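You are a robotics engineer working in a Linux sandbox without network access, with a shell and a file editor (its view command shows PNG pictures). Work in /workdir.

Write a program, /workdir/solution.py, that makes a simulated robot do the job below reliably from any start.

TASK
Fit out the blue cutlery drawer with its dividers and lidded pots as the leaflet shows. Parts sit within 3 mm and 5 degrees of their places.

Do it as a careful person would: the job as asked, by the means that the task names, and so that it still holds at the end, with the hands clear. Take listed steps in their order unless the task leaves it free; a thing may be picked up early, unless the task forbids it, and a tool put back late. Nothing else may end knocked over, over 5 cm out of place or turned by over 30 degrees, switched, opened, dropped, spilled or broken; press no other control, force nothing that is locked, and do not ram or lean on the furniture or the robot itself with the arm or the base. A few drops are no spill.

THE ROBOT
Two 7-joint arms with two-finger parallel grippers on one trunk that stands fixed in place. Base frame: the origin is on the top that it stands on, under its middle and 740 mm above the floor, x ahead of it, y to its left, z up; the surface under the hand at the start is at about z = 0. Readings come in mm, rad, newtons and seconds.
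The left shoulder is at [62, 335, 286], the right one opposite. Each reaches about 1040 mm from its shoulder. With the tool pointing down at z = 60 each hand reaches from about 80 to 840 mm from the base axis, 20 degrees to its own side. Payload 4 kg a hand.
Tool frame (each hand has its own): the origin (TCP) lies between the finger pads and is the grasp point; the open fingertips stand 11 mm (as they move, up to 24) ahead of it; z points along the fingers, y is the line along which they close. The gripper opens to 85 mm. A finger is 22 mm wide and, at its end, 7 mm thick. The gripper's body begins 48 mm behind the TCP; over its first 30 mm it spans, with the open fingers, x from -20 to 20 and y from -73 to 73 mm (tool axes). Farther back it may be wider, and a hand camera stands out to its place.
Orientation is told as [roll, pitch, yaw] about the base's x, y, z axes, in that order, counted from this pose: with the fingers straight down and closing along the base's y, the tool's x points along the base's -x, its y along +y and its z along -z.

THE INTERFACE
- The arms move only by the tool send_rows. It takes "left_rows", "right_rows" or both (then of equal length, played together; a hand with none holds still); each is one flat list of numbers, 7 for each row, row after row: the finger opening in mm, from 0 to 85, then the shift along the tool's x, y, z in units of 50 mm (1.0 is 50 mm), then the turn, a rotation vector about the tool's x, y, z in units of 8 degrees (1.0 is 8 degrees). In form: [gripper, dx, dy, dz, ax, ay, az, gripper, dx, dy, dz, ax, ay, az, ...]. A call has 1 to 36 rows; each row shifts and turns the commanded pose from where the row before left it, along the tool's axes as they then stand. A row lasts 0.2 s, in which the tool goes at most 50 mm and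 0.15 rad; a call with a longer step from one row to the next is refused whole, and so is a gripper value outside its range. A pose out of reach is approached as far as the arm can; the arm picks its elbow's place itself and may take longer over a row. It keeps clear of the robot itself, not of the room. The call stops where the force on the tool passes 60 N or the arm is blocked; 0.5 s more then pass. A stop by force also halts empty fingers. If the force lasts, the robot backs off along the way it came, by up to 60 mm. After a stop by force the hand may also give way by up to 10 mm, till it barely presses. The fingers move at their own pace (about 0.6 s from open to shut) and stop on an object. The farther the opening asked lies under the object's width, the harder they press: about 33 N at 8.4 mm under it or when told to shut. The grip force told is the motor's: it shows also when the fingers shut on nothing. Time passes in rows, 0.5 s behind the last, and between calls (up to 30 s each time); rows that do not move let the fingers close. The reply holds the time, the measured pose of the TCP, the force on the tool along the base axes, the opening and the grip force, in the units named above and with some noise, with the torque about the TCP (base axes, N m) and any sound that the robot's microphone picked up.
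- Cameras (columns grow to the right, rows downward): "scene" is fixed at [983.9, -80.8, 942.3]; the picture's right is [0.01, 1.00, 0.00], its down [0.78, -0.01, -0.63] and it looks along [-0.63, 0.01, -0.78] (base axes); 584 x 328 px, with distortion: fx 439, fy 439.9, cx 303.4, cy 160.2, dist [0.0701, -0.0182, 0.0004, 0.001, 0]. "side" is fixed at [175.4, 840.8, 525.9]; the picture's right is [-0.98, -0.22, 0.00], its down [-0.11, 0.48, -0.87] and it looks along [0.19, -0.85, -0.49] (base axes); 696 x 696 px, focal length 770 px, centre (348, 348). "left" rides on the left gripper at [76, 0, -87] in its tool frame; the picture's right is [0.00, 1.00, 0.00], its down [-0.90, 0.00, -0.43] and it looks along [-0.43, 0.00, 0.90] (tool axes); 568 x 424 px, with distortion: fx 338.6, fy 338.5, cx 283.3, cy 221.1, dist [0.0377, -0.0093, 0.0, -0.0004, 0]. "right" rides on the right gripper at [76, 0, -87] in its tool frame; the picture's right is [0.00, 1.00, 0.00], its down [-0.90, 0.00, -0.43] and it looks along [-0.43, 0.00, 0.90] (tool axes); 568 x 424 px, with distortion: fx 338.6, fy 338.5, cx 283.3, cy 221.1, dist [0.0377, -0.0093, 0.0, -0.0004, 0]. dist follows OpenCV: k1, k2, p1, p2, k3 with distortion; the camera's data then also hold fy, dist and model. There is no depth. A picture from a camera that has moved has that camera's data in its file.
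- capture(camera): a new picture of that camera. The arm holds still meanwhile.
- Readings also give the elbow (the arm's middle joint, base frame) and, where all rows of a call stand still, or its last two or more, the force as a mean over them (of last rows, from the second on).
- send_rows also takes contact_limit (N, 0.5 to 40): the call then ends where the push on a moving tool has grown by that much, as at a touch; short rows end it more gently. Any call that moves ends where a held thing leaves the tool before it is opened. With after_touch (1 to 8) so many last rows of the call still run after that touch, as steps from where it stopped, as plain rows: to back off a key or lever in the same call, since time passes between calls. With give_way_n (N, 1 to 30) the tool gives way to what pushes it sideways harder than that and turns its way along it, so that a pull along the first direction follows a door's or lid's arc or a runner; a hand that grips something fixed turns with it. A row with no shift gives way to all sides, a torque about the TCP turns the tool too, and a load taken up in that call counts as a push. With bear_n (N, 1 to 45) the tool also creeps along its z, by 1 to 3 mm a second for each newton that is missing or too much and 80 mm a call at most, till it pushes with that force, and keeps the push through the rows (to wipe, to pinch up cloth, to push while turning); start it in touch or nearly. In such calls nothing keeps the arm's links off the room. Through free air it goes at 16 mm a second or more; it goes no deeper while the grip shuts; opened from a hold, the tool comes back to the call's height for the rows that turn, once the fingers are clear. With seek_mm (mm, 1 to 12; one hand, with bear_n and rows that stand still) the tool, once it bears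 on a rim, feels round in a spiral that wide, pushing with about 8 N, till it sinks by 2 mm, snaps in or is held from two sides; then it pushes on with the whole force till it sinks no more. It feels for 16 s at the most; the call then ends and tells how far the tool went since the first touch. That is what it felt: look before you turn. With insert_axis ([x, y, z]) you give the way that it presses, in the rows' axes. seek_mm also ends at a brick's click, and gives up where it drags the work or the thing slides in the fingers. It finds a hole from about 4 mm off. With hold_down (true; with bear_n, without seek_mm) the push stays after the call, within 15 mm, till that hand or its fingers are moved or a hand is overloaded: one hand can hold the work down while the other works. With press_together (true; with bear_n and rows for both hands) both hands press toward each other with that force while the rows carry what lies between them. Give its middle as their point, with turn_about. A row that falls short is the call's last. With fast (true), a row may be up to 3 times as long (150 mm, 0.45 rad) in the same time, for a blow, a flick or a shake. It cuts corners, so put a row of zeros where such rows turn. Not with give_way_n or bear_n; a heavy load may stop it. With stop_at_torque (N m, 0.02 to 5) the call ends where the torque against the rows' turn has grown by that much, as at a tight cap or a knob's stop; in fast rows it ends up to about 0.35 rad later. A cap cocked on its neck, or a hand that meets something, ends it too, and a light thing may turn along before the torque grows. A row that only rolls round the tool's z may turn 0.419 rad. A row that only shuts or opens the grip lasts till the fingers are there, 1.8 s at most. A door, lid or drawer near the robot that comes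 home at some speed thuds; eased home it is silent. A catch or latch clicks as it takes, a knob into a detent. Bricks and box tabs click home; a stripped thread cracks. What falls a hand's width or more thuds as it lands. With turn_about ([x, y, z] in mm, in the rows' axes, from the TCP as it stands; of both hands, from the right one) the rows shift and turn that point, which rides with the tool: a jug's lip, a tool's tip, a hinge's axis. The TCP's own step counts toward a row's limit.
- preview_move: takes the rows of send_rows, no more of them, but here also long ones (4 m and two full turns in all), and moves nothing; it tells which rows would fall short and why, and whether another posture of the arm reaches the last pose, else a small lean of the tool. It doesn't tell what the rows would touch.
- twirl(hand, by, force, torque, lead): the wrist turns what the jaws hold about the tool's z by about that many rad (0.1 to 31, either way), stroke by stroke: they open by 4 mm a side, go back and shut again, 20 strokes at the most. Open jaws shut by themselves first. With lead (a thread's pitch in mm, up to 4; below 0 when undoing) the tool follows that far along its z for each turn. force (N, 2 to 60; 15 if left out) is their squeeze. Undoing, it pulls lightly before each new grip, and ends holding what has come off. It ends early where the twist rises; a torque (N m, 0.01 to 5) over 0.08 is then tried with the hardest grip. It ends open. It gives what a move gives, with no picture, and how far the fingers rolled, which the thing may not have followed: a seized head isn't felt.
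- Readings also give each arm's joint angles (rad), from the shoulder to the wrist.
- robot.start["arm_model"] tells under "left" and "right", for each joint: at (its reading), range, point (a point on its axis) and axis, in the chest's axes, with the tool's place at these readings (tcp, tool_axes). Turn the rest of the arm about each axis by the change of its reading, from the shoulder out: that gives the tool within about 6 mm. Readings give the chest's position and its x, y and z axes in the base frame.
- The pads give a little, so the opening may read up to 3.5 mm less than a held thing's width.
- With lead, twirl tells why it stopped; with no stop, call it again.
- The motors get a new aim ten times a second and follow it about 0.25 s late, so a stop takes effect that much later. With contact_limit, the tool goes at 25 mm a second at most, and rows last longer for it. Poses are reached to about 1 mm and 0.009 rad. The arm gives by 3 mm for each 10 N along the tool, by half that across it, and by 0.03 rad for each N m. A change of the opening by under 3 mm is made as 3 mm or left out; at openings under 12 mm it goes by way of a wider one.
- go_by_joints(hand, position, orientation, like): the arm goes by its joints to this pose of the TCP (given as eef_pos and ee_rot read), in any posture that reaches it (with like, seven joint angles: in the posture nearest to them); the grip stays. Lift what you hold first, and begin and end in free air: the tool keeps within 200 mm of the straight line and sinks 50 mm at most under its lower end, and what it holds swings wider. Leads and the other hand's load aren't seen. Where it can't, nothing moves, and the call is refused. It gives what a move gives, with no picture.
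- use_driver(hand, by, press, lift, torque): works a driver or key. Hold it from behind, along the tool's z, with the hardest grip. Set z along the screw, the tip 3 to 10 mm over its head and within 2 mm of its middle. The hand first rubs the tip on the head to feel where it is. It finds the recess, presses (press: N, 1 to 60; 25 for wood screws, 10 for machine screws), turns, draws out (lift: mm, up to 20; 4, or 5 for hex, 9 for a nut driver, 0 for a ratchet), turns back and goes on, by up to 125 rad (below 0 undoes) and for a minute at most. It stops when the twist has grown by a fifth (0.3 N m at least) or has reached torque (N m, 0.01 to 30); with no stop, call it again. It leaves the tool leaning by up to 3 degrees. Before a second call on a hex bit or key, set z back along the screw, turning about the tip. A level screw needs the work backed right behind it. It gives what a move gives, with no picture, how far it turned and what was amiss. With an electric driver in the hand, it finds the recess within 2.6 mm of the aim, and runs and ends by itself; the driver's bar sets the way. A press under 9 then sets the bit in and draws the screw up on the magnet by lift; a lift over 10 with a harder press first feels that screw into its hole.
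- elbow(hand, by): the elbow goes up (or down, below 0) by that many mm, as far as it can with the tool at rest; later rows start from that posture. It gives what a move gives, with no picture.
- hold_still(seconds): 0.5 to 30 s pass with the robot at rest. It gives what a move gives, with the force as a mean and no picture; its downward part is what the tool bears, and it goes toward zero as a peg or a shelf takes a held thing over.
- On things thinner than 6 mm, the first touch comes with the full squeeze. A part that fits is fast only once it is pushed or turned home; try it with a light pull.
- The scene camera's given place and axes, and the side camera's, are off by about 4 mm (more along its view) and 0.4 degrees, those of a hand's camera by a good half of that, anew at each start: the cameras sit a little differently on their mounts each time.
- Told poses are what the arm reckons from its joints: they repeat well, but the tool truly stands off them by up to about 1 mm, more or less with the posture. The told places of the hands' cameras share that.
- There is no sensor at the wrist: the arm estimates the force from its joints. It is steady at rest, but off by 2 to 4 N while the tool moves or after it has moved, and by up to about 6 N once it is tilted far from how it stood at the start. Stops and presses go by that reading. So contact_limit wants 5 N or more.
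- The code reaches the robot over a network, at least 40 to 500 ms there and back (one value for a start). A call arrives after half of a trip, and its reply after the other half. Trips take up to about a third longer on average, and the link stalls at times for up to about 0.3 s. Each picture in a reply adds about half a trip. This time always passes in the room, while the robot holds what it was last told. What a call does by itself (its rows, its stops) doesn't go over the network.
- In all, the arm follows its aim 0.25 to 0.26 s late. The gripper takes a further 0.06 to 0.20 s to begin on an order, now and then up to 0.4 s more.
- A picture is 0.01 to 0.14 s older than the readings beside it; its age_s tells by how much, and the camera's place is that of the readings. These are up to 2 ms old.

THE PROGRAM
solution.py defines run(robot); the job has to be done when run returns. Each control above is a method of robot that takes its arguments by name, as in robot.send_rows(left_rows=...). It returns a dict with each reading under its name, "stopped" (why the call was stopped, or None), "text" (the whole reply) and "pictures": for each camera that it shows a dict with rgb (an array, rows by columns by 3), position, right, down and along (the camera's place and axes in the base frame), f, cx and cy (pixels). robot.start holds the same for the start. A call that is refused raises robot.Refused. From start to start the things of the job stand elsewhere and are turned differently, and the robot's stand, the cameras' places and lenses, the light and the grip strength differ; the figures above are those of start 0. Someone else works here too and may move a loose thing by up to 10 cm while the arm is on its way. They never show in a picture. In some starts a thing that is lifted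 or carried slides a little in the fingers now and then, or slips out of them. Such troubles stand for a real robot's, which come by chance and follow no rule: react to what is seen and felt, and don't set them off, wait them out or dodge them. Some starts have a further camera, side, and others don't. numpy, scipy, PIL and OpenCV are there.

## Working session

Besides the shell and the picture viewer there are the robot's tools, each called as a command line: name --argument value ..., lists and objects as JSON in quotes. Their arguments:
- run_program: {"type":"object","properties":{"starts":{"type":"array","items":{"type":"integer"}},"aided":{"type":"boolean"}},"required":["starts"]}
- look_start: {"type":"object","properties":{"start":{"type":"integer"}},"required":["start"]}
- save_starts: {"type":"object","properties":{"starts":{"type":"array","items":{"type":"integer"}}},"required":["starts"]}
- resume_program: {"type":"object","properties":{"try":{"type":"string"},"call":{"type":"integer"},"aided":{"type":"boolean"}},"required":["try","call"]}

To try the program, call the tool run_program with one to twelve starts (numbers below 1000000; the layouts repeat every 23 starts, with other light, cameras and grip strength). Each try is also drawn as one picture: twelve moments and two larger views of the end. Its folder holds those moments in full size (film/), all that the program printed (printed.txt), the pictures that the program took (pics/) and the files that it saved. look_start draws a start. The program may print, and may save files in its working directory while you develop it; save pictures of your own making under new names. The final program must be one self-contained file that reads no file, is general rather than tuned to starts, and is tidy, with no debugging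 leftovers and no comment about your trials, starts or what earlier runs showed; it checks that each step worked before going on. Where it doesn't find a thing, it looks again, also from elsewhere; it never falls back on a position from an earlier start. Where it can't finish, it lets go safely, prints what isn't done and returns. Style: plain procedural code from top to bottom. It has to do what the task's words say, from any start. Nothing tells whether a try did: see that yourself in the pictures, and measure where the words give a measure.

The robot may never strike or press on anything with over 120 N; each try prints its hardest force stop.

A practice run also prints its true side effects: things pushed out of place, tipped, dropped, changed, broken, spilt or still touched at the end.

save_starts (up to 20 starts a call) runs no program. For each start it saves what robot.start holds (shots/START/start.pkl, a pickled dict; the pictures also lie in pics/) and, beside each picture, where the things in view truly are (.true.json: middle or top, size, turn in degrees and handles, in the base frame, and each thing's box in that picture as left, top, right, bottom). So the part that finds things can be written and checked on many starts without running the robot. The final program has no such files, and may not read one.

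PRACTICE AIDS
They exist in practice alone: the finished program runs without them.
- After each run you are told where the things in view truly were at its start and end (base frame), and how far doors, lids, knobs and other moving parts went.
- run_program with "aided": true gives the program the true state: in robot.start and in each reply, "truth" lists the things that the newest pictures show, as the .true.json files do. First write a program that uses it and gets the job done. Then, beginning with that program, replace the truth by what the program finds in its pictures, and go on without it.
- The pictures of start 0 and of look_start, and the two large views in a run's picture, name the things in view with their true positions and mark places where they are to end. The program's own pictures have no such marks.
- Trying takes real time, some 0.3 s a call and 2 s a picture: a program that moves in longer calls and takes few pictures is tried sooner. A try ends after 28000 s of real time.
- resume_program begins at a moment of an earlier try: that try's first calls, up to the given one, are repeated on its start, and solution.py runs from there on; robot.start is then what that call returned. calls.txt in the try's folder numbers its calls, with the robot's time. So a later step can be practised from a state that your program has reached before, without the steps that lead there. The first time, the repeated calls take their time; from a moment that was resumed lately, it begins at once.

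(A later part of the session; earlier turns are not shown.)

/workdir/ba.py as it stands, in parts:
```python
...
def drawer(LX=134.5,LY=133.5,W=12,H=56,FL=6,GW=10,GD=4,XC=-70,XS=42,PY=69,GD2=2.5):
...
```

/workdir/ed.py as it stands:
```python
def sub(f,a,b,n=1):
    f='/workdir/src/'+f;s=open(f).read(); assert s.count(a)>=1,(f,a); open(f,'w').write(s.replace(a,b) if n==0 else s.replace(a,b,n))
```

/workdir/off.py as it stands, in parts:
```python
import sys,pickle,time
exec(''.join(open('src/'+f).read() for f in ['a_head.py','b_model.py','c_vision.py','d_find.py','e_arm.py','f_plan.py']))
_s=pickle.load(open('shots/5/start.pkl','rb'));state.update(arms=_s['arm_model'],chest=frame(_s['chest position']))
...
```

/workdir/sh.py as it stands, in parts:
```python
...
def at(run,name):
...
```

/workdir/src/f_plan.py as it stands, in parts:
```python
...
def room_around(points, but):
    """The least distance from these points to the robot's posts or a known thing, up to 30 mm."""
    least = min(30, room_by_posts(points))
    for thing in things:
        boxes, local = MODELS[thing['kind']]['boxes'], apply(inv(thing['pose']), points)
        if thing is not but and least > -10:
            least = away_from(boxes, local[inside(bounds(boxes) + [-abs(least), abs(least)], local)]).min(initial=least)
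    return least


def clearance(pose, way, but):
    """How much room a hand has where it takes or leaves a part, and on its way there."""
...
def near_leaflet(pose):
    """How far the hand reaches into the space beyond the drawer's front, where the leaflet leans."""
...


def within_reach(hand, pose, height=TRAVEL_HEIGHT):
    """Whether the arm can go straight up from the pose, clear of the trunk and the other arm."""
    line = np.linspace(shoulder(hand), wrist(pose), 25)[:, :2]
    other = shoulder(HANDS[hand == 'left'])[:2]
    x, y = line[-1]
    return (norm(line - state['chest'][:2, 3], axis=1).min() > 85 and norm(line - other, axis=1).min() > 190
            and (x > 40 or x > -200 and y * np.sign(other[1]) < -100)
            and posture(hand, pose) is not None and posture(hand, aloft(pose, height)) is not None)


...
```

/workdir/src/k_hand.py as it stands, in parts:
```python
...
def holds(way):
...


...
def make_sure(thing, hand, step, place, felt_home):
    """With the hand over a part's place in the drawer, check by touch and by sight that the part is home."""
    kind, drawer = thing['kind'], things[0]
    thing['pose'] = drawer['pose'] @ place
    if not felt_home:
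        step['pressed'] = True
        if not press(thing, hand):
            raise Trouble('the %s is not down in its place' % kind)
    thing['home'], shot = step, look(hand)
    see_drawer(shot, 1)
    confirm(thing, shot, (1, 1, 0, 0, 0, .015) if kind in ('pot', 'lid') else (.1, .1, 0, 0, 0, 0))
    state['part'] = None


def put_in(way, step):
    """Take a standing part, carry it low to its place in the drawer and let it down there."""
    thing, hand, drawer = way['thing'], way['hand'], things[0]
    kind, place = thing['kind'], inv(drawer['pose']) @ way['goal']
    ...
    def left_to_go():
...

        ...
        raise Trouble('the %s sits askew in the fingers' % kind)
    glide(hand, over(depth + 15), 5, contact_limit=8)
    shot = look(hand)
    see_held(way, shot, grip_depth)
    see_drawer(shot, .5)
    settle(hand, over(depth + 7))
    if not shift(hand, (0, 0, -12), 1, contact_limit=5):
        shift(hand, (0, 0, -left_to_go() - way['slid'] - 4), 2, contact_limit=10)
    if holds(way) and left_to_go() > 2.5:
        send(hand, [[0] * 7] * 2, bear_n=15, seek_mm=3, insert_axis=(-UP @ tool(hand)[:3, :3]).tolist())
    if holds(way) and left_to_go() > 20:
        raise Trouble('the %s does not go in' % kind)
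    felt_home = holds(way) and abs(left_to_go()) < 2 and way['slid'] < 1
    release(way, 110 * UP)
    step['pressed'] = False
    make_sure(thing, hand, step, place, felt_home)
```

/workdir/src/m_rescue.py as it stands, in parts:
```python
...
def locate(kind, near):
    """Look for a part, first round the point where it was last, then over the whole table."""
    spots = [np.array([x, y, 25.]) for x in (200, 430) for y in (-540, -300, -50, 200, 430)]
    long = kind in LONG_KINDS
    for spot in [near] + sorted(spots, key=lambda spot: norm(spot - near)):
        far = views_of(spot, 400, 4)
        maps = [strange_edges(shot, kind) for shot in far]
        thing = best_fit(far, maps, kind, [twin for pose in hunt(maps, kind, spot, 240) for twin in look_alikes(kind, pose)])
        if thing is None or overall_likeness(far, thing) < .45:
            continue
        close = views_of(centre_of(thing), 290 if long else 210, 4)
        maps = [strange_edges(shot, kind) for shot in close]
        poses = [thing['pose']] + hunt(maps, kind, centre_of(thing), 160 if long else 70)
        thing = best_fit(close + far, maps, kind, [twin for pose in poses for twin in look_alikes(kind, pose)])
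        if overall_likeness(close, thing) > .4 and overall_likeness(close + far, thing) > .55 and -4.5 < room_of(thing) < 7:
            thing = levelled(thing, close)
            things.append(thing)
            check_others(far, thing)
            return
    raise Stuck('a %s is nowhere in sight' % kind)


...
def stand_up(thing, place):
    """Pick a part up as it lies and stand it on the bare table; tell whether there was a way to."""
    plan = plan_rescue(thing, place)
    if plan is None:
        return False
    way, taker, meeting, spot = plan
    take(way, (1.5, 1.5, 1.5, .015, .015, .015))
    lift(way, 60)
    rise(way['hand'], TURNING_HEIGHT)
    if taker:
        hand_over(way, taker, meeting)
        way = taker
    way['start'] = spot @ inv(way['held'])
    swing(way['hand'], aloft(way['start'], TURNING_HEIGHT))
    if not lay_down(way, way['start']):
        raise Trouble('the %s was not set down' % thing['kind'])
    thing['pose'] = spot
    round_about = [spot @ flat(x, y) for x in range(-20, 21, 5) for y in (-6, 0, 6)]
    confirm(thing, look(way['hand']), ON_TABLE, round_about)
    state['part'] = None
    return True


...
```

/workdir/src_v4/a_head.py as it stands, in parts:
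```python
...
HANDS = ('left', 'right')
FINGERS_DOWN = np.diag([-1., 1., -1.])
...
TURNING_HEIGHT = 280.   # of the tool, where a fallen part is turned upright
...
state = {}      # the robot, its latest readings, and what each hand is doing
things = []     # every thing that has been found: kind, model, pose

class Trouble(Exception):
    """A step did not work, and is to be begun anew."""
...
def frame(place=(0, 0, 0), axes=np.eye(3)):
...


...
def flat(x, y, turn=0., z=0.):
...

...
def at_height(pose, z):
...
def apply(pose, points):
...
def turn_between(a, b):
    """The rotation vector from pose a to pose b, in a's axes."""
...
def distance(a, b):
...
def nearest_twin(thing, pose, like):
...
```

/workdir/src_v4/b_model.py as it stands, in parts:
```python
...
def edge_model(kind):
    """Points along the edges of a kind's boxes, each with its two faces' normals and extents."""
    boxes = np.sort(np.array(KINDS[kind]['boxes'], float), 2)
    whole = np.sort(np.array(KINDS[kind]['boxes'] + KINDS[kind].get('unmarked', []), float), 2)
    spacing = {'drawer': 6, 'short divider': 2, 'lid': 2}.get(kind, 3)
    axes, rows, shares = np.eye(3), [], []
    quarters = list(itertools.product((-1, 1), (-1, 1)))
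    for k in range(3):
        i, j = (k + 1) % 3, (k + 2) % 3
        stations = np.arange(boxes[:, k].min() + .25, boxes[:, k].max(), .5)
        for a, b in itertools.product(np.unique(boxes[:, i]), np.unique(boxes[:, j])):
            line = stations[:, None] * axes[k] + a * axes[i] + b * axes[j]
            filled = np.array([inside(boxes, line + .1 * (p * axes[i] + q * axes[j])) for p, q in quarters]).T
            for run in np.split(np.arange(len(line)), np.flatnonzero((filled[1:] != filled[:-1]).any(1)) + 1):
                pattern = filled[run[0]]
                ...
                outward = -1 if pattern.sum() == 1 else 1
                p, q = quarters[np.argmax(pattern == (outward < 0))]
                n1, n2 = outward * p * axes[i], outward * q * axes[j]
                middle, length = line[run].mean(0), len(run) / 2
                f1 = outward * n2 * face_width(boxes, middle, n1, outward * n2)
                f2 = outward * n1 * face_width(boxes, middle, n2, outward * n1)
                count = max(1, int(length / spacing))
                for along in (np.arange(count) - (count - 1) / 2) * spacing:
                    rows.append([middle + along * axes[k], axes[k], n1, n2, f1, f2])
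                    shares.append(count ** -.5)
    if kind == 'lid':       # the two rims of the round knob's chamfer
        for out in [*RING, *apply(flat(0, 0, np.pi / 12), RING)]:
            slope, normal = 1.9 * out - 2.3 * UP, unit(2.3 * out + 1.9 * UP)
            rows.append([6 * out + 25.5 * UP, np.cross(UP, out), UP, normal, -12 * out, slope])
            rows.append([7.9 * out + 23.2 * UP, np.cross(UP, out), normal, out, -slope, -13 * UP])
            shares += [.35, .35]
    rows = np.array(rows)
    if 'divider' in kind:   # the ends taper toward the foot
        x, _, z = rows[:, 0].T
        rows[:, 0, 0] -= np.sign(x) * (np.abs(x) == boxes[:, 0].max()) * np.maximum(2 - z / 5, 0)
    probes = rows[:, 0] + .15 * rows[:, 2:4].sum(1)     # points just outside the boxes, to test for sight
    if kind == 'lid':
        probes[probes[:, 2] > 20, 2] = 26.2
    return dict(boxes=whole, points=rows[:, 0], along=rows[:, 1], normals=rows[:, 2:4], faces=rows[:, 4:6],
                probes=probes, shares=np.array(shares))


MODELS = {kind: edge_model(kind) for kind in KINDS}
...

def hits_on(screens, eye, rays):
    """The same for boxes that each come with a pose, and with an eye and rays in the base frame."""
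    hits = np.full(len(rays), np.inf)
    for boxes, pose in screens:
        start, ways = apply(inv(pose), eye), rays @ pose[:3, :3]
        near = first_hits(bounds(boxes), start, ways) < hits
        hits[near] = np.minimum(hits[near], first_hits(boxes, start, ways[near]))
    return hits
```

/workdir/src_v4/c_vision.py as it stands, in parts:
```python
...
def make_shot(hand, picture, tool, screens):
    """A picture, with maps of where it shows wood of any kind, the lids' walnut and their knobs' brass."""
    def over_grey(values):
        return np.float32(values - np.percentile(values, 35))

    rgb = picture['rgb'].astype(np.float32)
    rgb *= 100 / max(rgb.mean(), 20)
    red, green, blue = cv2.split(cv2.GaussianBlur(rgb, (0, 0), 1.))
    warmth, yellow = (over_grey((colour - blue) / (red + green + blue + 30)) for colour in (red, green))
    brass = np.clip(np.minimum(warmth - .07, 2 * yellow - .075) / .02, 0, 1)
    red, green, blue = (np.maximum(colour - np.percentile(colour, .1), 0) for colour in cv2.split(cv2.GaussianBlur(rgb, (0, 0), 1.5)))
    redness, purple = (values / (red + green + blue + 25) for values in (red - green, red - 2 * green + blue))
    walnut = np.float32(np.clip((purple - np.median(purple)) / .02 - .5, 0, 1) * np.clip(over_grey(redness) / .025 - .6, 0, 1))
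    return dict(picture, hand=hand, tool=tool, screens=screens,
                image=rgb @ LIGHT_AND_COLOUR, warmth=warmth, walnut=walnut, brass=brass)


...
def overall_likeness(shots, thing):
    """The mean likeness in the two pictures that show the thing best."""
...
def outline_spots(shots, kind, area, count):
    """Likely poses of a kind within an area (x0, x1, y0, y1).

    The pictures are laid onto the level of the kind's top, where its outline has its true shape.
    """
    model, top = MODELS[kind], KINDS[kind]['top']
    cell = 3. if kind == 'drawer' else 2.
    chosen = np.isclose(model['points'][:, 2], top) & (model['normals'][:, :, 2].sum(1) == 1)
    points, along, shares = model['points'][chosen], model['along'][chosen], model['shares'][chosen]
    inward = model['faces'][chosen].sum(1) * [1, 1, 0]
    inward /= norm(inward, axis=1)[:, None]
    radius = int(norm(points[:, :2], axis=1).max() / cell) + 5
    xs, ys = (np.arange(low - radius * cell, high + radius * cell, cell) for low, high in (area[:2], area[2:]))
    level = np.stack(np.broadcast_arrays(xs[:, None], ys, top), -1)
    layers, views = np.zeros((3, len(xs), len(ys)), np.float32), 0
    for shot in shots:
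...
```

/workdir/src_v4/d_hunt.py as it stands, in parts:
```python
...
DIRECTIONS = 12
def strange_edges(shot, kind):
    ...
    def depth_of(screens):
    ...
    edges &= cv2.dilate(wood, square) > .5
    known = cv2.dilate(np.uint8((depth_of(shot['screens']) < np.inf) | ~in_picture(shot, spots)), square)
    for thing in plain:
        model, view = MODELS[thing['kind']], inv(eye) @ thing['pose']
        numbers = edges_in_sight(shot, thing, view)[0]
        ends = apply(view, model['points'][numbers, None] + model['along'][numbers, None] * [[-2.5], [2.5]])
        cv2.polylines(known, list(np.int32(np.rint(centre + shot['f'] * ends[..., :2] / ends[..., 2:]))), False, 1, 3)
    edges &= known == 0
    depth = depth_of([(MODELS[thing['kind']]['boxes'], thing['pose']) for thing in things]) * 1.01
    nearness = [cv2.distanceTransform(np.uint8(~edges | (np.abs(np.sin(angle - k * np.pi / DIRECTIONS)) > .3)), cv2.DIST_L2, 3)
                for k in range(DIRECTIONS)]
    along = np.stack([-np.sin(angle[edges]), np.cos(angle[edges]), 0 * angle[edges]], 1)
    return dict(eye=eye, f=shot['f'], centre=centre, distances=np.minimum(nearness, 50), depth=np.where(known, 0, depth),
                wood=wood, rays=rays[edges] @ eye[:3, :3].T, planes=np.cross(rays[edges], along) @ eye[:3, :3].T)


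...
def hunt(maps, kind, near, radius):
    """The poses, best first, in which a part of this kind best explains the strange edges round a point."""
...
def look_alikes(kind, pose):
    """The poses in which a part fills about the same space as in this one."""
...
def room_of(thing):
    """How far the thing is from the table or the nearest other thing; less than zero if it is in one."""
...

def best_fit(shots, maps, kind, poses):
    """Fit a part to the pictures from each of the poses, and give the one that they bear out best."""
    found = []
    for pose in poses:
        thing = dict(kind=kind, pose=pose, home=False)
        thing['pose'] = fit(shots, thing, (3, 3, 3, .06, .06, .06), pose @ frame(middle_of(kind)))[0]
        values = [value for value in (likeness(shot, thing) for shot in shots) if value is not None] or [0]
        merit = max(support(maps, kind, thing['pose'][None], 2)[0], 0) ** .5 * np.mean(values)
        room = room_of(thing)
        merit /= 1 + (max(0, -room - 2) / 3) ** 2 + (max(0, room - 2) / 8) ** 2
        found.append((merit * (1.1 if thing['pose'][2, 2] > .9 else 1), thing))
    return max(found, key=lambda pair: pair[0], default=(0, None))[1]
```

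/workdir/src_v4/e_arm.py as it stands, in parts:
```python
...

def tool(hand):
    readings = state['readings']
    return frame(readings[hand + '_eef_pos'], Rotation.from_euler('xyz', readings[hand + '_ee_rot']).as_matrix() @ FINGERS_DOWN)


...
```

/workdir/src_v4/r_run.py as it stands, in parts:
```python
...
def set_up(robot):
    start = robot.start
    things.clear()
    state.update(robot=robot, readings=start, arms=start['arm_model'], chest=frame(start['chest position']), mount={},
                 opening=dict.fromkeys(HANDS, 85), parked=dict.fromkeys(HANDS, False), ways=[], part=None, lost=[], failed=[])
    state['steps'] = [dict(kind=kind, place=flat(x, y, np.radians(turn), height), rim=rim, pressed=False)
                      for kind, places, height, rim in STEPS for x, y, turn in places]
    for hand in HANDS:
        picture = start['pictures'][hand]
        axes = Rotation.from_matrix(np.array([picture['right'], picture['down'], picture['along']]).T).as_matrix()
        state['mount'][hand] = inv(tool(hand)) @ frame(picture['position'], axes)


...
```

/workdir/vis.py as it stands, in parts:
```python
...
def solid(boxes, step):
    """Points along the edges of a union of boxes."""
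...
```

```bash
cd /workdir; PYTHONPATH=. python - <<'EOF'
from ed import sub
sub('b_model.py', """    axes, rows, shares = np.eye(3), [], []
""", """    rounding = .4 if kind in ('pot', 'lid') else 0      # how far within its faces an edge appears
    axes, rows, shares = np.eye(3), [], []
""")
sub('b_model.py', "rows.append([middle + along * axes[k], axes[k], n1, n2, f1, f2])", "rows.append([middle + along * axes[k] - rounding * (n1 + n2), axes[k], n1, n2, f1, f2])")
sub('b_model.py', "probes = rows[:, 0] + .15 * rows[:, 2:4].sum(1)     # points", "probes = rows[:, 0] + (rounding + .15) * rows[:, 2:4].sum(1)    # points")
sub('c_vision.py', "np.isclose(model['points'][:, 2], top)", "(np.abs(model['points'][:, 2] - top) < .5)")
sub('k_hand.py', "    if holds(way) and left_to_go() > 2.5:\n", "    if holds(way) and left_to_go() > min(depth / 2, 12):\n")
sub('k_hand.py', """(.1, .1, 0, 0, 0, 0))
    state['part'] = None
""", """(.1, .1, 0, 0, 0, 0))
    meant = drawer['pose'] @ step['place']
    if distance(thing['pose'], meant) > 2.6 or norm(turn_between(nearest_twin(thing, thing['pose'], meant), meant)) > .07:
        step['pressed'] = True
        raise Trouble('the %s sits too far off its place' % kind)
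    state['part'] = None
""")
EOF
./build.sh; head -30 t32.py; head -30 t23.py; (time python t42.py 023) 2>&1 | cut -c1-200
```

```text
from sh import *
from t20 import looks
import os
for run in sorted(os.listdir('runs')):
    if not run.startswith(('013','014','015','016')): continue
    L=open(f'runs/{run}/log.txt').read().split('\n')
    first=[int(l.split()[-1]) for l in L if l.startswith('==== take')][0]
    ns=looks(run,0,100);pre=[n for n in ns if n<first][-4:]
    load(run,[n for n in ns if n>=first][0]);ref=[t for t in things if t['kind']=='lid']
    shots=[load(run,n) for n in pre]
    things[:]=[t for t in things if t['kind'] not in ('pot','lid','short divider','short stand')]
    for kind in ('pot', 'short divider', 'lid'): search(shots, [kind], (-60, 680, -680, -150))
    out=['%.2f d%.1f'%(overall_likeness(shots,t),min([distance(t['pose'],r['pose']) for r in ref] or [99])) for t in things if t['kind']=='lid']
    miss=[missing(k) for k in ('pot', 'short divider', 'lid')]
    # looks while handling lids
    o2=[]
    for i,l in enumerate(L):
        if l.startswith('==== take lid'):
            for n in looks(run,int(l.split()[-1]),6):
                s=load(run,n);lids=[x for x in things if x['kind']=='lid']
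                if not lids: continue
                lid=min(lids,key=lambda x:distance(x['pose'],s['tool']))
                if state['ways']: lid['pose']=s['tool']@state['ways'][0].get('held',inv(state['ways'][0]['grip']))
                lid['pose']=fit([s],lid,ON_TABLE)[0];o2.append('%.2f'%(likeness(s,lid) or -1))
            break
    print(run,miss,out,' '.join(o2),flush=True)
from sh import *
from t20 import looks
def test(run,n0,kind,near,rad=240,k=4,ims=None):
    ns=looks(run,n0,k);shots=[load(run,n) for n in ns]
    maps=[strange_edges(s,kind) for s in shots];P=hunt(maps,kind,np.array(near,float),rad)
    th=best_fit(shots,maps,kind,[q for p in P for q in look_alikes(kind,p)])
    print(run,n0,kind,support(maps,kind,np.array(P),1.5).round(0),'c',apply(th['pose'],bounds(MODELS[kind]['boxes'])[0].mean(1)),'up',th['pose'][:3,2],'like %.2f room %.1f'%(overall_likeness(shots,th),room_of(th)),[(round(likeness(s,th) or -1,2),)+((round(colour_share(s,th,ON_PLATE,"walnut"),1),round(colour_share(s,th,ON_KNOB,"brass"),1)) if kind=="lid" else ()) for s in shots],flush=True)
    if ims is not None: ims+=[draw(s,[th],1,n) for s,n in zip(shots,ns)]
    return th,shots,maps
if __name__=='__main__':
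    test('016_start3',848,'lid',(199,-46,25));test('016_start9',615,'lid',(236,-203,25));test('016_start9',645,'lid',(236,-203,80),70);test('016_start8',634,'lid',(156,-120,25));test('016_start8',654,'lid',(34,-131,25));test('016_start9',512,'lid',(227,-575,25))
    for n in (658,672,692,707): test('017_start9',n,'lid',(229,-57,25),240 if n in(658,692) else 70)
    for n in (512,575): test('017_start9',n,'lid',(229,-577 if n==512 else -178,25))
    test('020_start8',699,'lid',(369,22,25));test('017_start9',768,'lid',(200,-300,25));test('021_start3',848,'lid',(200,-46,25));test('018_start9',658,'lid',(256,-80,25));test('019_start5',660,'lid',(480,-473,25))
112 pR   0.6   1.4 -0.1 (h  90 t  1.4  0.6)|pR   0.7   0.9 -0.1 (h  90 t  0.9  0.6)|lR   0.9   2.2  0.2 (h  67 t  2.4 -0.1)|lR   1.0   1.7  0.2 (h  67 t  1.8  0.3)
113 pR   0.3   0.3 -0.0 (h  90 t  0.3  0.3)|pL   0.1  -0.2 -0.1 (h -90 t  0.2 -0.1)|lR   1.0   1.1  0.0 (h  23 t  1.4 -0.6)|lR   0.2   0.7  0.9 (h  68 t  0.8 -0.1)
114 pR  -0.4   0.1  0.1 (h  90 t  0.1 -0.4)|pL  -1.0  -0.8 -0.3 (h -91 t  0.8  1.0)|lR   0.2   1.9  0.2 (h  68 t  1.8 -0.6)|lR  -0.3   0.5  0.2 (h  68 t  0.3 -0.4)
115 pR   1.0   0.4  0.1 (h  90 t  0.4  1.0)|pR  -0.3   0.2  0.3 (h  90 t  0.2 -0.3)|lR   1.0   1.5 -0.3 (h  67 t  1.8  0.3)|lR  -0.4   0.9  0.2 (h  68 t  0.7 -0.8)
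116 pR   0.2  -1.0  0.0 (h  90 t -1.0  0.2)|pR  -0.2  -0.7  0.0 (h  90 t -0.7 -0.2)|lR  -0.3   0.1  0.0 (h  68 t  0.0 -0.3)|lR   0.4  -0.7  0.5 (h  22 t  0.0  0.8)
117 pR   0.9   0.0 -0.1 (h  90 t  0.0  0.9)|pR   0.7   1.0  0.2 (h  90 t  0.9  0.7)|lR   0.5   0.7  0.1 (h  68 t  0.8  0.2)|lL  -0.2   2.0  0.1 (h -68 t -1.9 -0.6)
118 pR   0.6   1.7 -0.0 (h  90 t  1.7  0.6)|pR  -0.2   1.0 -0.2 (h  90 t  1.0 -0.2)|lR   0.9   1.9 -0.3 (h  22 t  1.6 -1.4)|lR  -0.5   1.5  0.0 (h  67 t  1.2 -1.1)
119 pR  -0.1   0.5  0.2 (h  90 t  0.5 -0.1)|pR  -0.1  -0.1 -0.1 (h  89 t -0.1 -0.1)|lR   0.2   1.5 -0.2 (h  67 t  1.4 -0.4)|lR   0.2   0.1 -0.2 (h  22 t  0.2  0.0)
120 pR  -0.2   0.3 -0.2 (h  90 t  0.3 -0.2)|pR   0.5   0.4  0.2 (h  90 t  0.4  0.5)|lR  -0.9   1.9  0.5 (h  69 t  1.4 -1.6)|lL  -0.7   1.2  0.8 (h -67 t -1.3  0.2)
121 pR   0.5   0.6 -0.1 (h  90 t  0.6  0.5)|pR   0.2   0.4 -0.2 (h  90 t  0.4  0.2)|lR   0.3   1.5 -0.6 (h  67 t  1.5 -0.3)|lR   1.2   0.8  1.1 (h  23 t  1.4 -0.3)
122 pR   0.1   0.2 -0.0 (h  90 t  0.2  0.1)|pR  -0.2   0.4  0.1 (h  90 t  0.4 -0.2)|lR  -0.8   1.4 -0.1 (h  67 t  1.0 -1.3)|lR  -0.0   1.8 -0.3 (h  22 t  0.7 -1.7)
123 pR   0.4   0.7 -0.1 (h  90 t  0.7  0.4)|pR   0.1   1.2 -0.2 (h  90 t  1.2  0.1)|lR   0.3   2.1 -0.2 (h  67 t  2.0 -0.5)|lR  -0.0   0.4  0.7 (h  68 t  0.3 -0.2)
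('pot', -34.5) [0.32 0.44 0.44 0.32] [0.42 0.65 0.65 0.42] 1.7477063998072346
('pot', -103.5) [0.02 0.31 0.46 0.18] [0.45 0.63 0.52 0.41] 1.2547924989755332
('lid', -34.5) [ 0.27  1.48  1.43 -0.54] [0.64 0.58 0.58 0.58] 2.3748588445616305
('lid', -103.5) [ 0.07  0.9   0.36 -0.31] [0.54 0.76 1.   0.63] 2.0252279175547994

real	0m5.777s
user	0m5.510s
sys	0m0.137s
```

```bash
cd /workdir; ls runs/023_start112 | grep -vE "^[sw][0-9]+.pkl"; python t32.py 2>&1 | cut -c1-150; python t23.py 2>&1 | cut -c1-170
```

```text
calls.txt
film
film.png
log.txt
pics
printed.txt
solution.py
013_start0 [0, 0, 0] ['0.98 d99.0', '0.93 d99.0'] 0.98 0.93 0.94 -1.00 -1.00 0.12
013_start1 [0, 0, 0] ['0.99 d99.0', '0.98 d99.0'] 0.85 0.81 0.76 0.97 -1.00 0.09
013_start10 [0, 0, 0] ['0.99 d99.0', '0.96 d99.0'] 
013_start11 [0, 0, 0] ['0.97 d99.0', '0.97 d99.0'] 
013_start12 [0, 0, 0] ['0.97 d99.0', '0.95 d99.0'] 0.96 0.87 0.73 -1.00 -1.00 0.04
013_start2 [0, 0, 0] ['0.97 d99.0', '0.97 d99.0'] 
013_start3 [0, 0, 0] ['0.98 d99.0', '0.97 d99.0'] 0.98 0.84 0.71 1.00 -1.00 0.07
013_start5 [0, 0, 0] ['0.99 d99.0', '0.97 d99.0'] 0.91 0.86 0.67 0.40 -1.00 0.03
013_start6 [0, 0, 0] ['0.93 d99.0', '0.92 d99.0'] 
013_start7 [0, 0, 0] ['0.99 d99.0', '0.99 d99.0'] 
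013_start8 [0, 0, 0] ['0.97 d99.0', '0.95 d99.0'] 
013_start9 [0, 0, 0] ['0.98 d99.0', '0.96 d99.0'] 
014_start1 [0, 0, 0] ['0.98 d0.5', '0.96 d0.6'] 
014_start3 [0, 0, 0] ['0.98 d0.7', '0.96 d0.6'] 
014_start5 [0, 0, 0] ['0.97 d0.4', '0.96 d0.6'] 0.88 0.89 0.79 0.74 0.73 1.00
014_start7 [0, 0, 0] ['1.00 d0.4', '0.99 d0.4'] 0.99 0.94 0.87 0.66 0.48 0.71
015_start3 [0, 0, 0] ['0.98 d0.7', '0.94 d0.5'] 
015_start5 [0, 0, 0] ['0.98 d0.3', '0.94 d0.4'] 
015_start7 [0, 0, 0] ['0.99 d0.3', '0.97 d0.5'] 
015_start8 [0, 0, 0] ['0.98 d0.6', '0.97 d0.6'] 
016_start3 [0, 0, 0] ['0.97 d0.6', '0.95 d0.7'] 0.97 0.90 0.44 0.95 0.96 0.90
016_start8 [0, 0, 0] ['0.97 d0.7', '0.97 d0.7'] 0.95 0.94 0.90 0.78 0.68 0.89
016_start9 [0, 0, 0] ['0.99 d0.5', '0.98 d0.6'] 0.89 0.92 0.92 0.99 0.91 0.99
016_start3 848 lid [158.  67.  51.  53.  49.   1.] c [187.45 -33.63  84.37] up [-0.13 -0.    0.99] like 0.93 room 0.3 [(0.94, 0.9, 1.0), (0.77, 1.0, 0.9), (0.82, 0.9, 1.0
016_start9 615 lid [137.  23.  16.   9.   6.] c [ 235.67 -201.62   81.12] up [-0.01 -0.01  1.  ] like 0.96 room -0.8 [(0.95, 1.0, 0.9), (0.86, 1.0, 1.0), (0.91, 0.9, 1.0)
016_start9 645 lid [58. 15. 14. 14. 11. 15.] c [ 235.24 -201.63   81.44] up [-0.   -0.01  1.  ] like 0.89 room -0.8 [(0.83, 1.0, 0.8), (0.95, 1.0, 1.0), (0.69, 1.0, 1.0),
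016_start8 634 lid [280.   8.   5.   2.   2.   0.] c [  33.18 -131.07   13.98] up [-0.47  0.34 -0.82] like 0.88 room -1.4 [(0.88, 1.0, 1.0), (0.89, 1.0, 1.0), (0.85, 1.0,
016_start8 654 lid [266.  -3.   5.  -1.   1.  -2.] c [  32.8  -130.98   15.69] up [-0.48  0.31 -0.82] like 0.86 room 0.3 [(0.81, 1.0, 1.0), (0.74, 1.0, 1.0), (0.78, 1.0, 
016_start9 512 lid [260.   0.  -0.  -4.  -3.  -3.] c [ 229.11 -577.29   14.12] up [0.   0.02 1.  ] like 0.98 room 0.6 [(0.98, 1.0, 1.0), (0.99, 1.0, 1.0), (0.94, 1.0, 0.9
017_start9 658 lid [86.] c [229.56 -57.47  36.14] up [-0.67  0.69 -0.29] like 0.53 room 0.9 [(0.63, 0.8, 1.0), (0.39, 0.6, 1.0), (0.44, 0.6, 0.7), (0.44, 0.6, 0.7)]
017_start9 672 lid [53.  8. -1.  3. -3.  0.] c [229.   -57.42  35.7 ] up [-0.68  0.67 -0.28] like 0.62 room 0.6 [(0.59, 0.9, 1.0), (0.65, 0.8, 0.7), (0.11, 0.6, 0.1), (0.
017_start9 692 lid [84. 79.  7.] c [229.15 -56.7   35.48] up [-0.67  0.68 -0.3 ] like 0.59 room -0.0 [(0.47, 0.7, 0.7), (0.13, 0.3, 0.7), (0.27, 0.5, 0.5), (0.71, 0.9, 1.
017_start9 707 lid [50. 42. 11.  5.  5.  6.] c [226.4  -56.09  35.45] up [-0.7   0.69 -0.18] like 0.63 room -0.6 [(0.59, 0.9, 1.0), (0.45, 0.8, 0.5), (0.04, 0.4, 0.1), (0
017_start9 512 lid [250. 192.   4. -10.  -1. -14.] c [ 228.31 -579.32   14.08] up [-0.02  0.06  1.  ] like 0.99 room -0.6 [(0.97, 0.9, 1.0), (0.99, 0.9, 1.0), (0.99, 1.0,
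017_start9 575 lid [142.  92.  21.  28.  -7.  20.] c [ 232.37 -177.61   87.36] up [-0.01 -0.01  1.  ] like 0.92 room 2.0 [(0.84, 1.0, 1.0), (0.92, 1.0, 1.0), (0.88, 1.0, 
020_start8 699 lid [35. 20. 26. 22. 40. 20.] c [367.82  35.25  24.09] up [-0.01 -0.02  1.  ] like 0.76 room 1.0 [(0.72, 1.0, 0.9), (0.51, 0.7, 0.9), (0.37, 0.7, 0.9), (0.
017_start9 768 lid [44. 47. 39. 30. 35. 36.] c [232.43 -63.44  43.4 ] up [-0.68  0.72 -0.14] like 0.56 room 3.7 [(0.59, 0.9, 1.0), (0.53, 0.7, 1.0), (-1, 1.0, 1.0), (-1, 
021_start3 848 lid [57. 59. 39.  9. -2. -2.] c [184.09 -12.49  80.65] up [ 0.01 -0.82 -0.57] like 0.52 room 1.1 [(0.39, 0.7, 1.0), (0.18, 0.5, 1.0), (0.47, 0.7, 1.0), (0.
018_start9 658 lid [46. 39. 37.  0. -1. -0.] c [ 218.83 -330.62   11.86] up [-0.02  0.01  1.  ] like 0.93 room -1.9 [(-1, 1.0, 1.0), (-1, 1.0, 1.0), (0.93, 1.0, 1.0), (-1
019_start5 660 lid [287.   1.  -4.   1.  -1.  -2.] c [ 530.64 -411.78   13.93] up [-0.02 -0.02  1.  ] like 0.97 room 0.0 [(0.97, 1.0, 1.0), (0.98, 1.0, 0.9), (0.84, 1.0, 
```

```bash
cd /workdir; awk 'length>120{print FILENAME": "FNR": "$0}' src/[a-y]*.py
```

```text
src/b_model.py: 95:     grids = [np.meshgrid(*(np.linspace(low, high, int((high - low) / spacing) + 2) for low, high in box)) for box in boxes]
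src/c_vision.py: 20:     red, green, blue = (np.maximum(colour - np.percentile(colour, .1), 0) for colour in cv2.split(cv2.GaussianBlur(rgb, (0, 0), 1.5)))
src/c_vision.py: 22:     walnut = np.float32(np.clip((purple - np.median(purple)) / .02 - .5, 0, 1) * np.clip(over_grey(redness) / .025 - .6, 0, 1))
src/c_vision.py: 54:     screens = shot['screens'] + [(MODELS[thing['kind']]['boxes'] + [-.5, .5], thing['pose']) for thing in things if thing is not but]
src/c_vision.py: 228:             np.add.at(kernel, tuple(np.rint(apply(flat(0, 0, turn), where)[:, :2] / cell + radius).astype(int).T), values * shares)
src/d_hunt.py: 29:         wood *= depth_of([(MODELS[thing['kind']]['boxes'], thing['pose']) for thing in plain if thing['kind'] in ('pot', 'lid')]) == np.inf
src/d_hunt.py: 34:     edges = cv2.Canny(np.int16(strength * np.cos(angle)), np.int16(strength * np.sin(angle)), 20, 40, L2gradient=True) > 0
src/d_hunt.py: 44:     nearness = [cv2.distanceTransform(np.uint8(~edges | (np.abs(np.sin(angle - k * np.pi / DIRECTIONS)) > .3)), cv2.DIST_L2, 3)
src/d_hunt.py: 47:     return dict(eye=eye, f=shot['f'], centre=centre, distances=np.minimum(nearness, 50), depth=np.where(known, 0, depth),
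src/d_hunt.py: 96:     roll = dice.integers(4, size=(count, 1)) * np.pi / 2 + dice.normal(size=(count, 1)) * dice.choice((.01, .2, .8), (count, 1))
src/d_hunt.py: 124:             changes[:, :3, :3], changes[:, :3, 3] = Rotation.from_rotvec(steps[:, 3:] / levers).as_matrix(), steps[:, :3]
src/d_hunt.py: 130:         if all(distance(pose @ middle, other @ middle) > 5 or abs(pose[:3, 2] @ other[:3, 2]) < .97 for other in distinct):
src/e_arm.py: 12:     return frame(readings[hand + '_eef_pos'], Rotation.from_euler('xyz', readings[hand + '_ee_rot']).as_matrix() @ FINGERS_DOWN)
src/f_plan.py: 77:     return .3 * max(0, 265 - norm(low)) + .2 * max(0, norm(high) - 670) + 1.5 * roll ** 2 + .2 * near_leaflet(pose) + 20 * failures
src/k_hand.py: 135:     if distance(thing['pose'], meant) > 2.6 or norm(turn_between(nearest_twin(thing, thing['pose'], meant), meant)) > .07:
src/m_rescue.py: 54:         thing = best_fit(far, maps, kind, [twin for pose in hunt(maps, kind, spot, 240) for twin in look_alikes(kind, pose)])
src/m_rescue.py: 61:         if overall_likeness(close, thing) > .4 and overall_likeness(close + far, thing) > .55 and -4.5 < room_of(thing) < 7:
src/m_rescue.py: 129:     for x, y, turn in itertools.product(range(-90, 121, 30), (225, -225, -265, -305, -345, -385, -425), range(0, 360, 30)):
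src/m_rescue.py: 135:             and within_reach(hand, spot @ way['grip'], TURNING_HEIGHT) and clearance(spot @ way['grip'], way, thing) > 5)
src/m_rescue.py: 166:         taker = dict(pinch, thing=giver['thing'], hand=HANDS[giver['hand'] == 'left'], opening=min(85, pinch['width'] + 22))
src/m_rescue.py: 237:     """Draw a part that no grip can reach toward more room, under the shut fingertips; tell whether there was a way to."""
src/r_run.py: 39:         if step['kind'] == 'lid' and thing['kind'] == 'pot' and distance(at_height(thing['pose'], place[2, 3]), place) < 5:
src/r_run.py: 96:                  opening=dict.fromkeys(HANDS, 85), parked=dict.fromkeys(HANDS, False), ways=[], part=None, lost=[], failed=[])
```

```bash
cd /workdir; PYTHONPATH=. python - <<'EOF'
from ed import sub
sub('b_model.py', """    grids = [np.meshgrid(*(np.linspace(low, high, int((high - low) / spacing) + 2) for low, high in box)) for box in boxes]
    return np.vstack([np.stack(grid, -1).reshape(-1, 3) for grid in grids])
""", """    scales = [[np.linspace(low, high, int((high - low) / spacing) + 2) for low, high in box] for box in boxes]
    return np.vstack([np.stack(np.meshgrid(*three), -1).reshape(-1, 3) for three in scales])
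""")
sub('b_model.py', """def hits_on(screens""", """def solid(thing, grown=0.):
    \"\"\"A thing's boxes together with its pose.\"\"\"
    return MODELS[thing['kind']]['boxes'] + [-grown, grown], thing['pose']


def hits_on(screens""")
sub('b_model.py', '"""The same for boxes that each come with a pose, and with an eye and rays in the base frame."""', '"""As first_hits, for boxes that each come with a pose, and with an eye and rays in the base frame."""')
sub('c_vision.py', """    red, green, blue = (np.maximum(colour - np.percentile(colour, .1), 0) for colour in cv2.split(cv2.GaussianBlur(rgb, (0, 0), 1.5)))
""", """    smooth = cv2.split(cv2.GaussianBlur(rgb, (0, 0), 1.5))
    red, green, blue = (np.maximum(colour - np.percentile(colour, .1), 0) for colour in smooth)
""")
sub('c_vision.py', """    walnut = np.float32(np.clip((purple - np.median(purple)) / .02 - .5, 0, 1) * np.clip(over_grey(redness) / .025 - .6, 0, 1))
""", """    walnut = np.clip((purple - np.median(purple)) / .02 - .5, 0, 1) * np.clip(over_grey(redness) / .025 - .6, 0, 1)
""")
sub('c_vision.py', "walnut=walnut,", "walnut=np.float32(walnut),")
sub('c_vision.py', "[(MODELS[thing['kind']]['boxes'] + [-.5, .5], thing['pose']) for thing in things if thing is not but]", "[solid(thing, .5) for thing in things if thing is not but]")
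sub('c_vision.py', """            np.add.at(kernel, tuple(np.rint(apply(flat(0, 0, turn), where)[:, :2] / cell + radius).astype(int).T), values * shares)
""", """            cells = np.rint(apply(flat(0, 0, turn), where)[:, :2] / cell + radius).astype(int)
            np.add.at(kernel, tuple(cells.T), values * shares)
""")
sub('d_hunt.py', "depth_of([(MODELS[thing['kind']]['boxes'], thing['pose']) for thing in plain if", "depth_of([solid(thing) for thing in plain if")
sub('d_hunt.py', "depth_of([(MODELS[thing['kind']]['boxes'], thing['pose']) for thing in things])", "depth_of([solid(thing) for thing in things])")
sub('d_hunt.py', """    edges = cv2.Canny(np.int16(strength * np.cos(angle)), np.int16(strength * np.sin(angle)), 20, 40, L2gradient=True) > 0
""", """    gradient = np.int16(strength * np.cos(angle)), np.int16(strength * np.sin(angle))
    edges = cv2.Canny(*gradient, 20, 40, L2gradient=True) > 0
""")
sub('d_hunt.py', """    nearness = [cv2.distanceTransform(np.uint8(~edges | (np.abs(np.sin(angle - k * np.pi / DIRECTIONS)) > .3)), cv2.DIST_L2, 3)
                for k in range(DIRECTIONS)]
""", """    by_direction = [edges & (np.abs(np.sin(angle - k * np.pi / DIRECTIONS)) <= .3) for k in range(DIRECTIONS)]
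    distances = np.minimum([cv2.distanceTransform(np.uint8(~chosen), cv2.DIST_L2, 3) for chosen in by_direction], 50)
""")
sub('d_hunt.py', "distances=np.minimum(nearness, 50),", "distances=distances,")
sub('d_hunt.py', """    roll = dice.integers(4, size=(count, 1)) * np.pi / 2 + dice.normal(size=(count, 1)) * dice.choice((.01, .2, .8), (count, 1))
""", """    roll = dice.integers(4, size=(count, 1)) * np.pi / 2
    roll += dice.normal(size=(count, 1)) * dice.choice((.01, .2, .8), (count, 1))
""")
sub('d_hunt.py', """            changes[:, :3, :3], changes[:, :3, 3] = Rotation.from_rotvec(steps[:, 3:] / levers).as_matrix(), steps[:, :3]
""", """            changes[:, :3, :3] = Rotation.from_rotvec(steps[:, 3:] / levers).as_matrix()
            changes[:, :3, 3] = steps[:, :3]
""")
sub('d_hunt.py', """@ other[:3, 2]) < .97 for other in distinct):""", """@ other[:3, 2]) < .97
               for other in distinct):""")
sub('e_arm.py', """    readings = state['readings']
    return frame(readings[hand + '_eef_pos'], Rotation.from_euler('xyz', readings[hand + '_ee_rot']).as_matrix() @ FINGERS_DOWN)
""", """    axes = Rotation.from_euler('xyz', state['readings'][hand + '_ee_rot']).as_matrix() @ FINGERS_DOWN
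    return frame(state['readings'][hand + '_eef_pos'], axes)
""")
sub('f_plan.py', """    return .3 * max(0, 265 - norm(low)) + .2 * max(0, norm(high) - 670) + 1.5 * roll ** 2 + .2 * near_leaflet(pose) + 20 * failures
""", """    stretch = .3 * max(0, 265 - norm(low)) + .2 * max(0, norm(high) - 670)
    return stretch + 1.5 * roll ** 2 + .2 * near_leaflet(pose) + 20 * failures
""")
sub('k_hand.py', """    meant = drawer['pose'] @ step['place']
    if distance(thing['pose'], meant) > 2.6 or norm(turn_between(nearest_twin(thing, thing['pose'], meant), meant)) > .07:
""", """    meant = nearest_twin(thing, drawer['pose'] @ step['place'], thing['pose'])
    if distance(thing['pose'], meant) > 2.6 or norm(turn_between(thing['pose'], meant)) > .07:
""")
sub('d_hunt.py', """def best_fit(shots, maps, kind, poses):
    \"\"\"Fit a part to the pictures from each of the poses, and give the one that they bear out best.\"\"\"
    found = []
    for pose in poses:
""", """def best_fit(shots, maps, kind, poses):
    \"\"\"Fit a part to the pictures from the poses and their look-alikes, and give the fit that they bear out best.\"\"\"
    found = []
    for pose in [twin for pose in poses for twin in look_alikes(kind, pose)]:
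""")
sub('m_rescue.py', "best_fit(far, maps, kind, [twin for pose in hunt(maps, kind, spot, 240) for twin in look_alikes(kind, pose)])", "best_fit(far, maps, kind, hunt(maps, kind, spot, 240))")
sub('m_rescue.py', "best_fit(close + far, maps, kind, [twin for pose in poses for twin in look_alikes(kind, pose)])", "best_fit(close + far, maps, kind, poses)")
sub('m_rescue.py', """        if overall_likeness(close, thing) > .4 and overall_likeness(close + far, thing) > .55 and -4.5 < room_of(thing) < 7:
""", """        rests = -4.5 < room_of(thing) < 7
        if rests and overall_likeness(close, thing) > .4 and overall_likeness(close + far, thing) > .55:
""")
sub('m_rescue.py', """    for x, y, turn in itertools.product(range(-90, 121, 30), (225, -225, -265, -305, -345, -385, -425), range(0, 360, 30)):
""", """    for x, y, turn in itertools.product(range(-90, 121, 30), (225, *range(-225, -426, -40)), range(0, 360, 30)):
""")
sub('m_rescue.py', """            and within_reach(hand, spot @ way['grip'], TURNING_HEIGHT) and clearance(spot @ way['grip'], way, thing) > 5)
""", """            and within_reach(hand, spot @ way['grip'], TURNING_HEIGHT)
            and clearance(spot @ way['grip'], way, thing) > 5)
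""")
sub('m_rescue.py', """        taker = dict(pinch, thing=giver['thing'], hand=HANDS[giver['hand'] == 'left'], opening=min(85, pinch['width'] + 22))
""", """        taker = dict(pinch, thing=giver['thing'], hand=other_hand(giver['hand']), opening=min(85, pinch['width'] + 22))
""")
sub('m_rescue.py', "Draw a part that no grip can reach toward more room, under the shut fingertips; tell whether there was a way to.", "With the shut fingertips, draw a part that no grip can reach toward more room; tell whether that was done.")
sub('m_rescue.py', "stand it on the bare table; tell whether there was a way to.", "stand it on the bare table; tell whether that was done.")
sub('e_arm.py', "def tool(hand):", """def other_hand(hand):
    return 'right' if hand == 'left' else 'left'


def tool(hand):""")
sub('e_arm.py', "HANDS[hand == 'left']", "other_hand(hand)", 0)
sub('f_plan.py', "HANDS[hand == 'left']", "other_hand(hand)", 0)
sub('r_run.py', """    for thing in things:
        if step['kind'] == 'lid' and thing['kind'] == 'pot' and distance(at_height(thing['pose'], place[2, 3]), place) < 5:
            place[:2, 3] = (place + thing['pose'])[:2, 3] / 2
""", """    for pot in [thing for thing in things if thing['kind'] == 'pot']:
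        if step['kind'] == 'lid' and norm((pot['pose'] - place)[:2, 3]) < 5:
            place[:2, 3] = (place + pot['pose'])[:2, 3] / 2
""")
sub('r_run.py', """    state.update(robot=robot, readings=start, arms=start['arm_model'], chest=frame(start['chest position']), mount={},
                 opening=dict.fromkeys(HANDS, 85), parked=dict.fromkeys(HANDS, False), ways=[], part=None, lost=[], failed=[])
""", """    state.update(robot=robot, readings=start, arms=start['arm_model'], chest=frame(start['chest position']),
                 mount={},                              # each camera's pose in its tool's frame
                 opening=dict.fromkeys(HANDS, 85),      # what the jaws were last told
                 parked=dict.fromkeys(HANDS, False),
                 ways=[],                               # the grips that are shut on a part
                 part=None,                             # the part that is being worked on
                 lost=[],                               # the kinds to look for, each with where it was last
                 failed=[])                             # poses in which a grip did not work
""")
sub('a_head.py', "things = []     # every thing that has been found: kind, model, pose", "things = []     # all that has been found, the drawer first: its kind, its pose, and the step that it is home in")
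EOF
sed -i 's/best_fit(shots,maps,kind,\[q for p in P for q in look_alikes(kind,p)\])/best_fit(shots,maps,kind,P)/' t23.py
./build.sh; awk 'length>120{print FILENAME": "FNR": "$0}' src/[a-y]*.py; grep -n "== 'left'\]" src/*.py; python t23.py 2>&1 | cut -c1-130 | head -5; python t32.py | head -3; python - <<'EOF'
import ast,re
src=''.join(open(f).read() for f in sorted(__import__('glob').glob('/workdir/src/[a-y]_*.py')))
t=ast.parse(src)
names=[n.name for n in t.body if isinstance(n,(ast.FunctionDef,ast.ClassDef))]+[x.id for n in t.body if isinstance(n,ast.Assign) for tg in n.targets for x in ast.walk(tg) if isinstance(x,ast.Name)]
print('unused globals',[n for n in names if len(re.findall(r'\b%s\b'%n,src))<2])
for f in ast.walk(t):
    if isinstance(f,ast.FunctionDef):
        st={x.id for x in ast.walk(f) if isinstance(x,ast.Name) and isinstance(x.ctx,ast.Store)}|{a.arg for a in f.args.args};ld={x.id for x in ast.walk(f) if isinstance(x,ast.Name) and isinstance(x.ctx,ast.Load)}
        if st-ld-{'_'}: print(f.name,'unused',st-ld)
        sh=st&set(names)
        if sh: print(f.name,'shadows',sh)
EOF
```

```text
016_start3 848 lid [158.  67.  51.  53.  49.   1.] c [187.45 -33.63  84.37] up [-0.13 -0.    0.99] like 0.93 room 0.3 [(0.94, 0.9,
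016_start9 615 lid [137.  23.  16.   9.   6.] c [ 235.67 -201.62   81.12] up [-0.01 -0.01  1.  ] like 0.96 room -0.8 [(0.95, 1.0, 
016_start9 645 lid [58. 15. 14. 14. 11. 15.] c [ 235.24 -201.63   81.44] up [-0.   -0.01  1.  ] like 0.89 room -0.8 [(0.83, 1.0, 0
016_start8 634 lid [280.   8.   5.   2.   2.   0.] c [  33.18 -131.07   13.98] up [-0.47  0.34 -0.82] like 0.88 room -1.4 [(0.88, 
016_start8 654 lid [266.  -3.   5.  -1.   1.  -2.] c [  32.8  -130.98   15.69] up [-0.48  0.31 -0.82] like 0.86 room 0.3 [(0.81, 1
013_start0 [0, 0, 0] ['0.98 d99.0', '0.93 d99.0'] 0.98 0.93 0.94 -1.00 -1.00 0.12
013_start1 [0, 0, 0] ['0.99 d99.0', '0.98 d99.0'] 0.85 0.81 0.76 0.97 -1.00 0.09
013_start10 [0, 0, 0] ['0.99 d99.0', '0.96 d99.0'] 
unused globals ['DIVIDER_TOP']
edge_model shadows {'run'}
tip_ahead shadows {'gap'}
finger_boxes shadows {'gap'}
hand_boxes shadows {'gap'}
make_shot shadows {'tool'}
look_alikes shadows {'lift'}
hand_points shadows {'gap'}
pinches shadows {'solid'}Traceback (most recent call last):
  File "/workdir/t32.py", line 26, in <module>
    print(run,miss,out,' '.join(o2),flush=True)
    ~~~~~^^^^^^^^^^^^^^^^^^^^^^^^^^^^^^^^^^^^^^
BrokenPipeError: [Errno 32] Broken pipe
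Exception ignored on flushing sys.stdout:
BrokenPipeError: [Errno 32] Broken pipe
```

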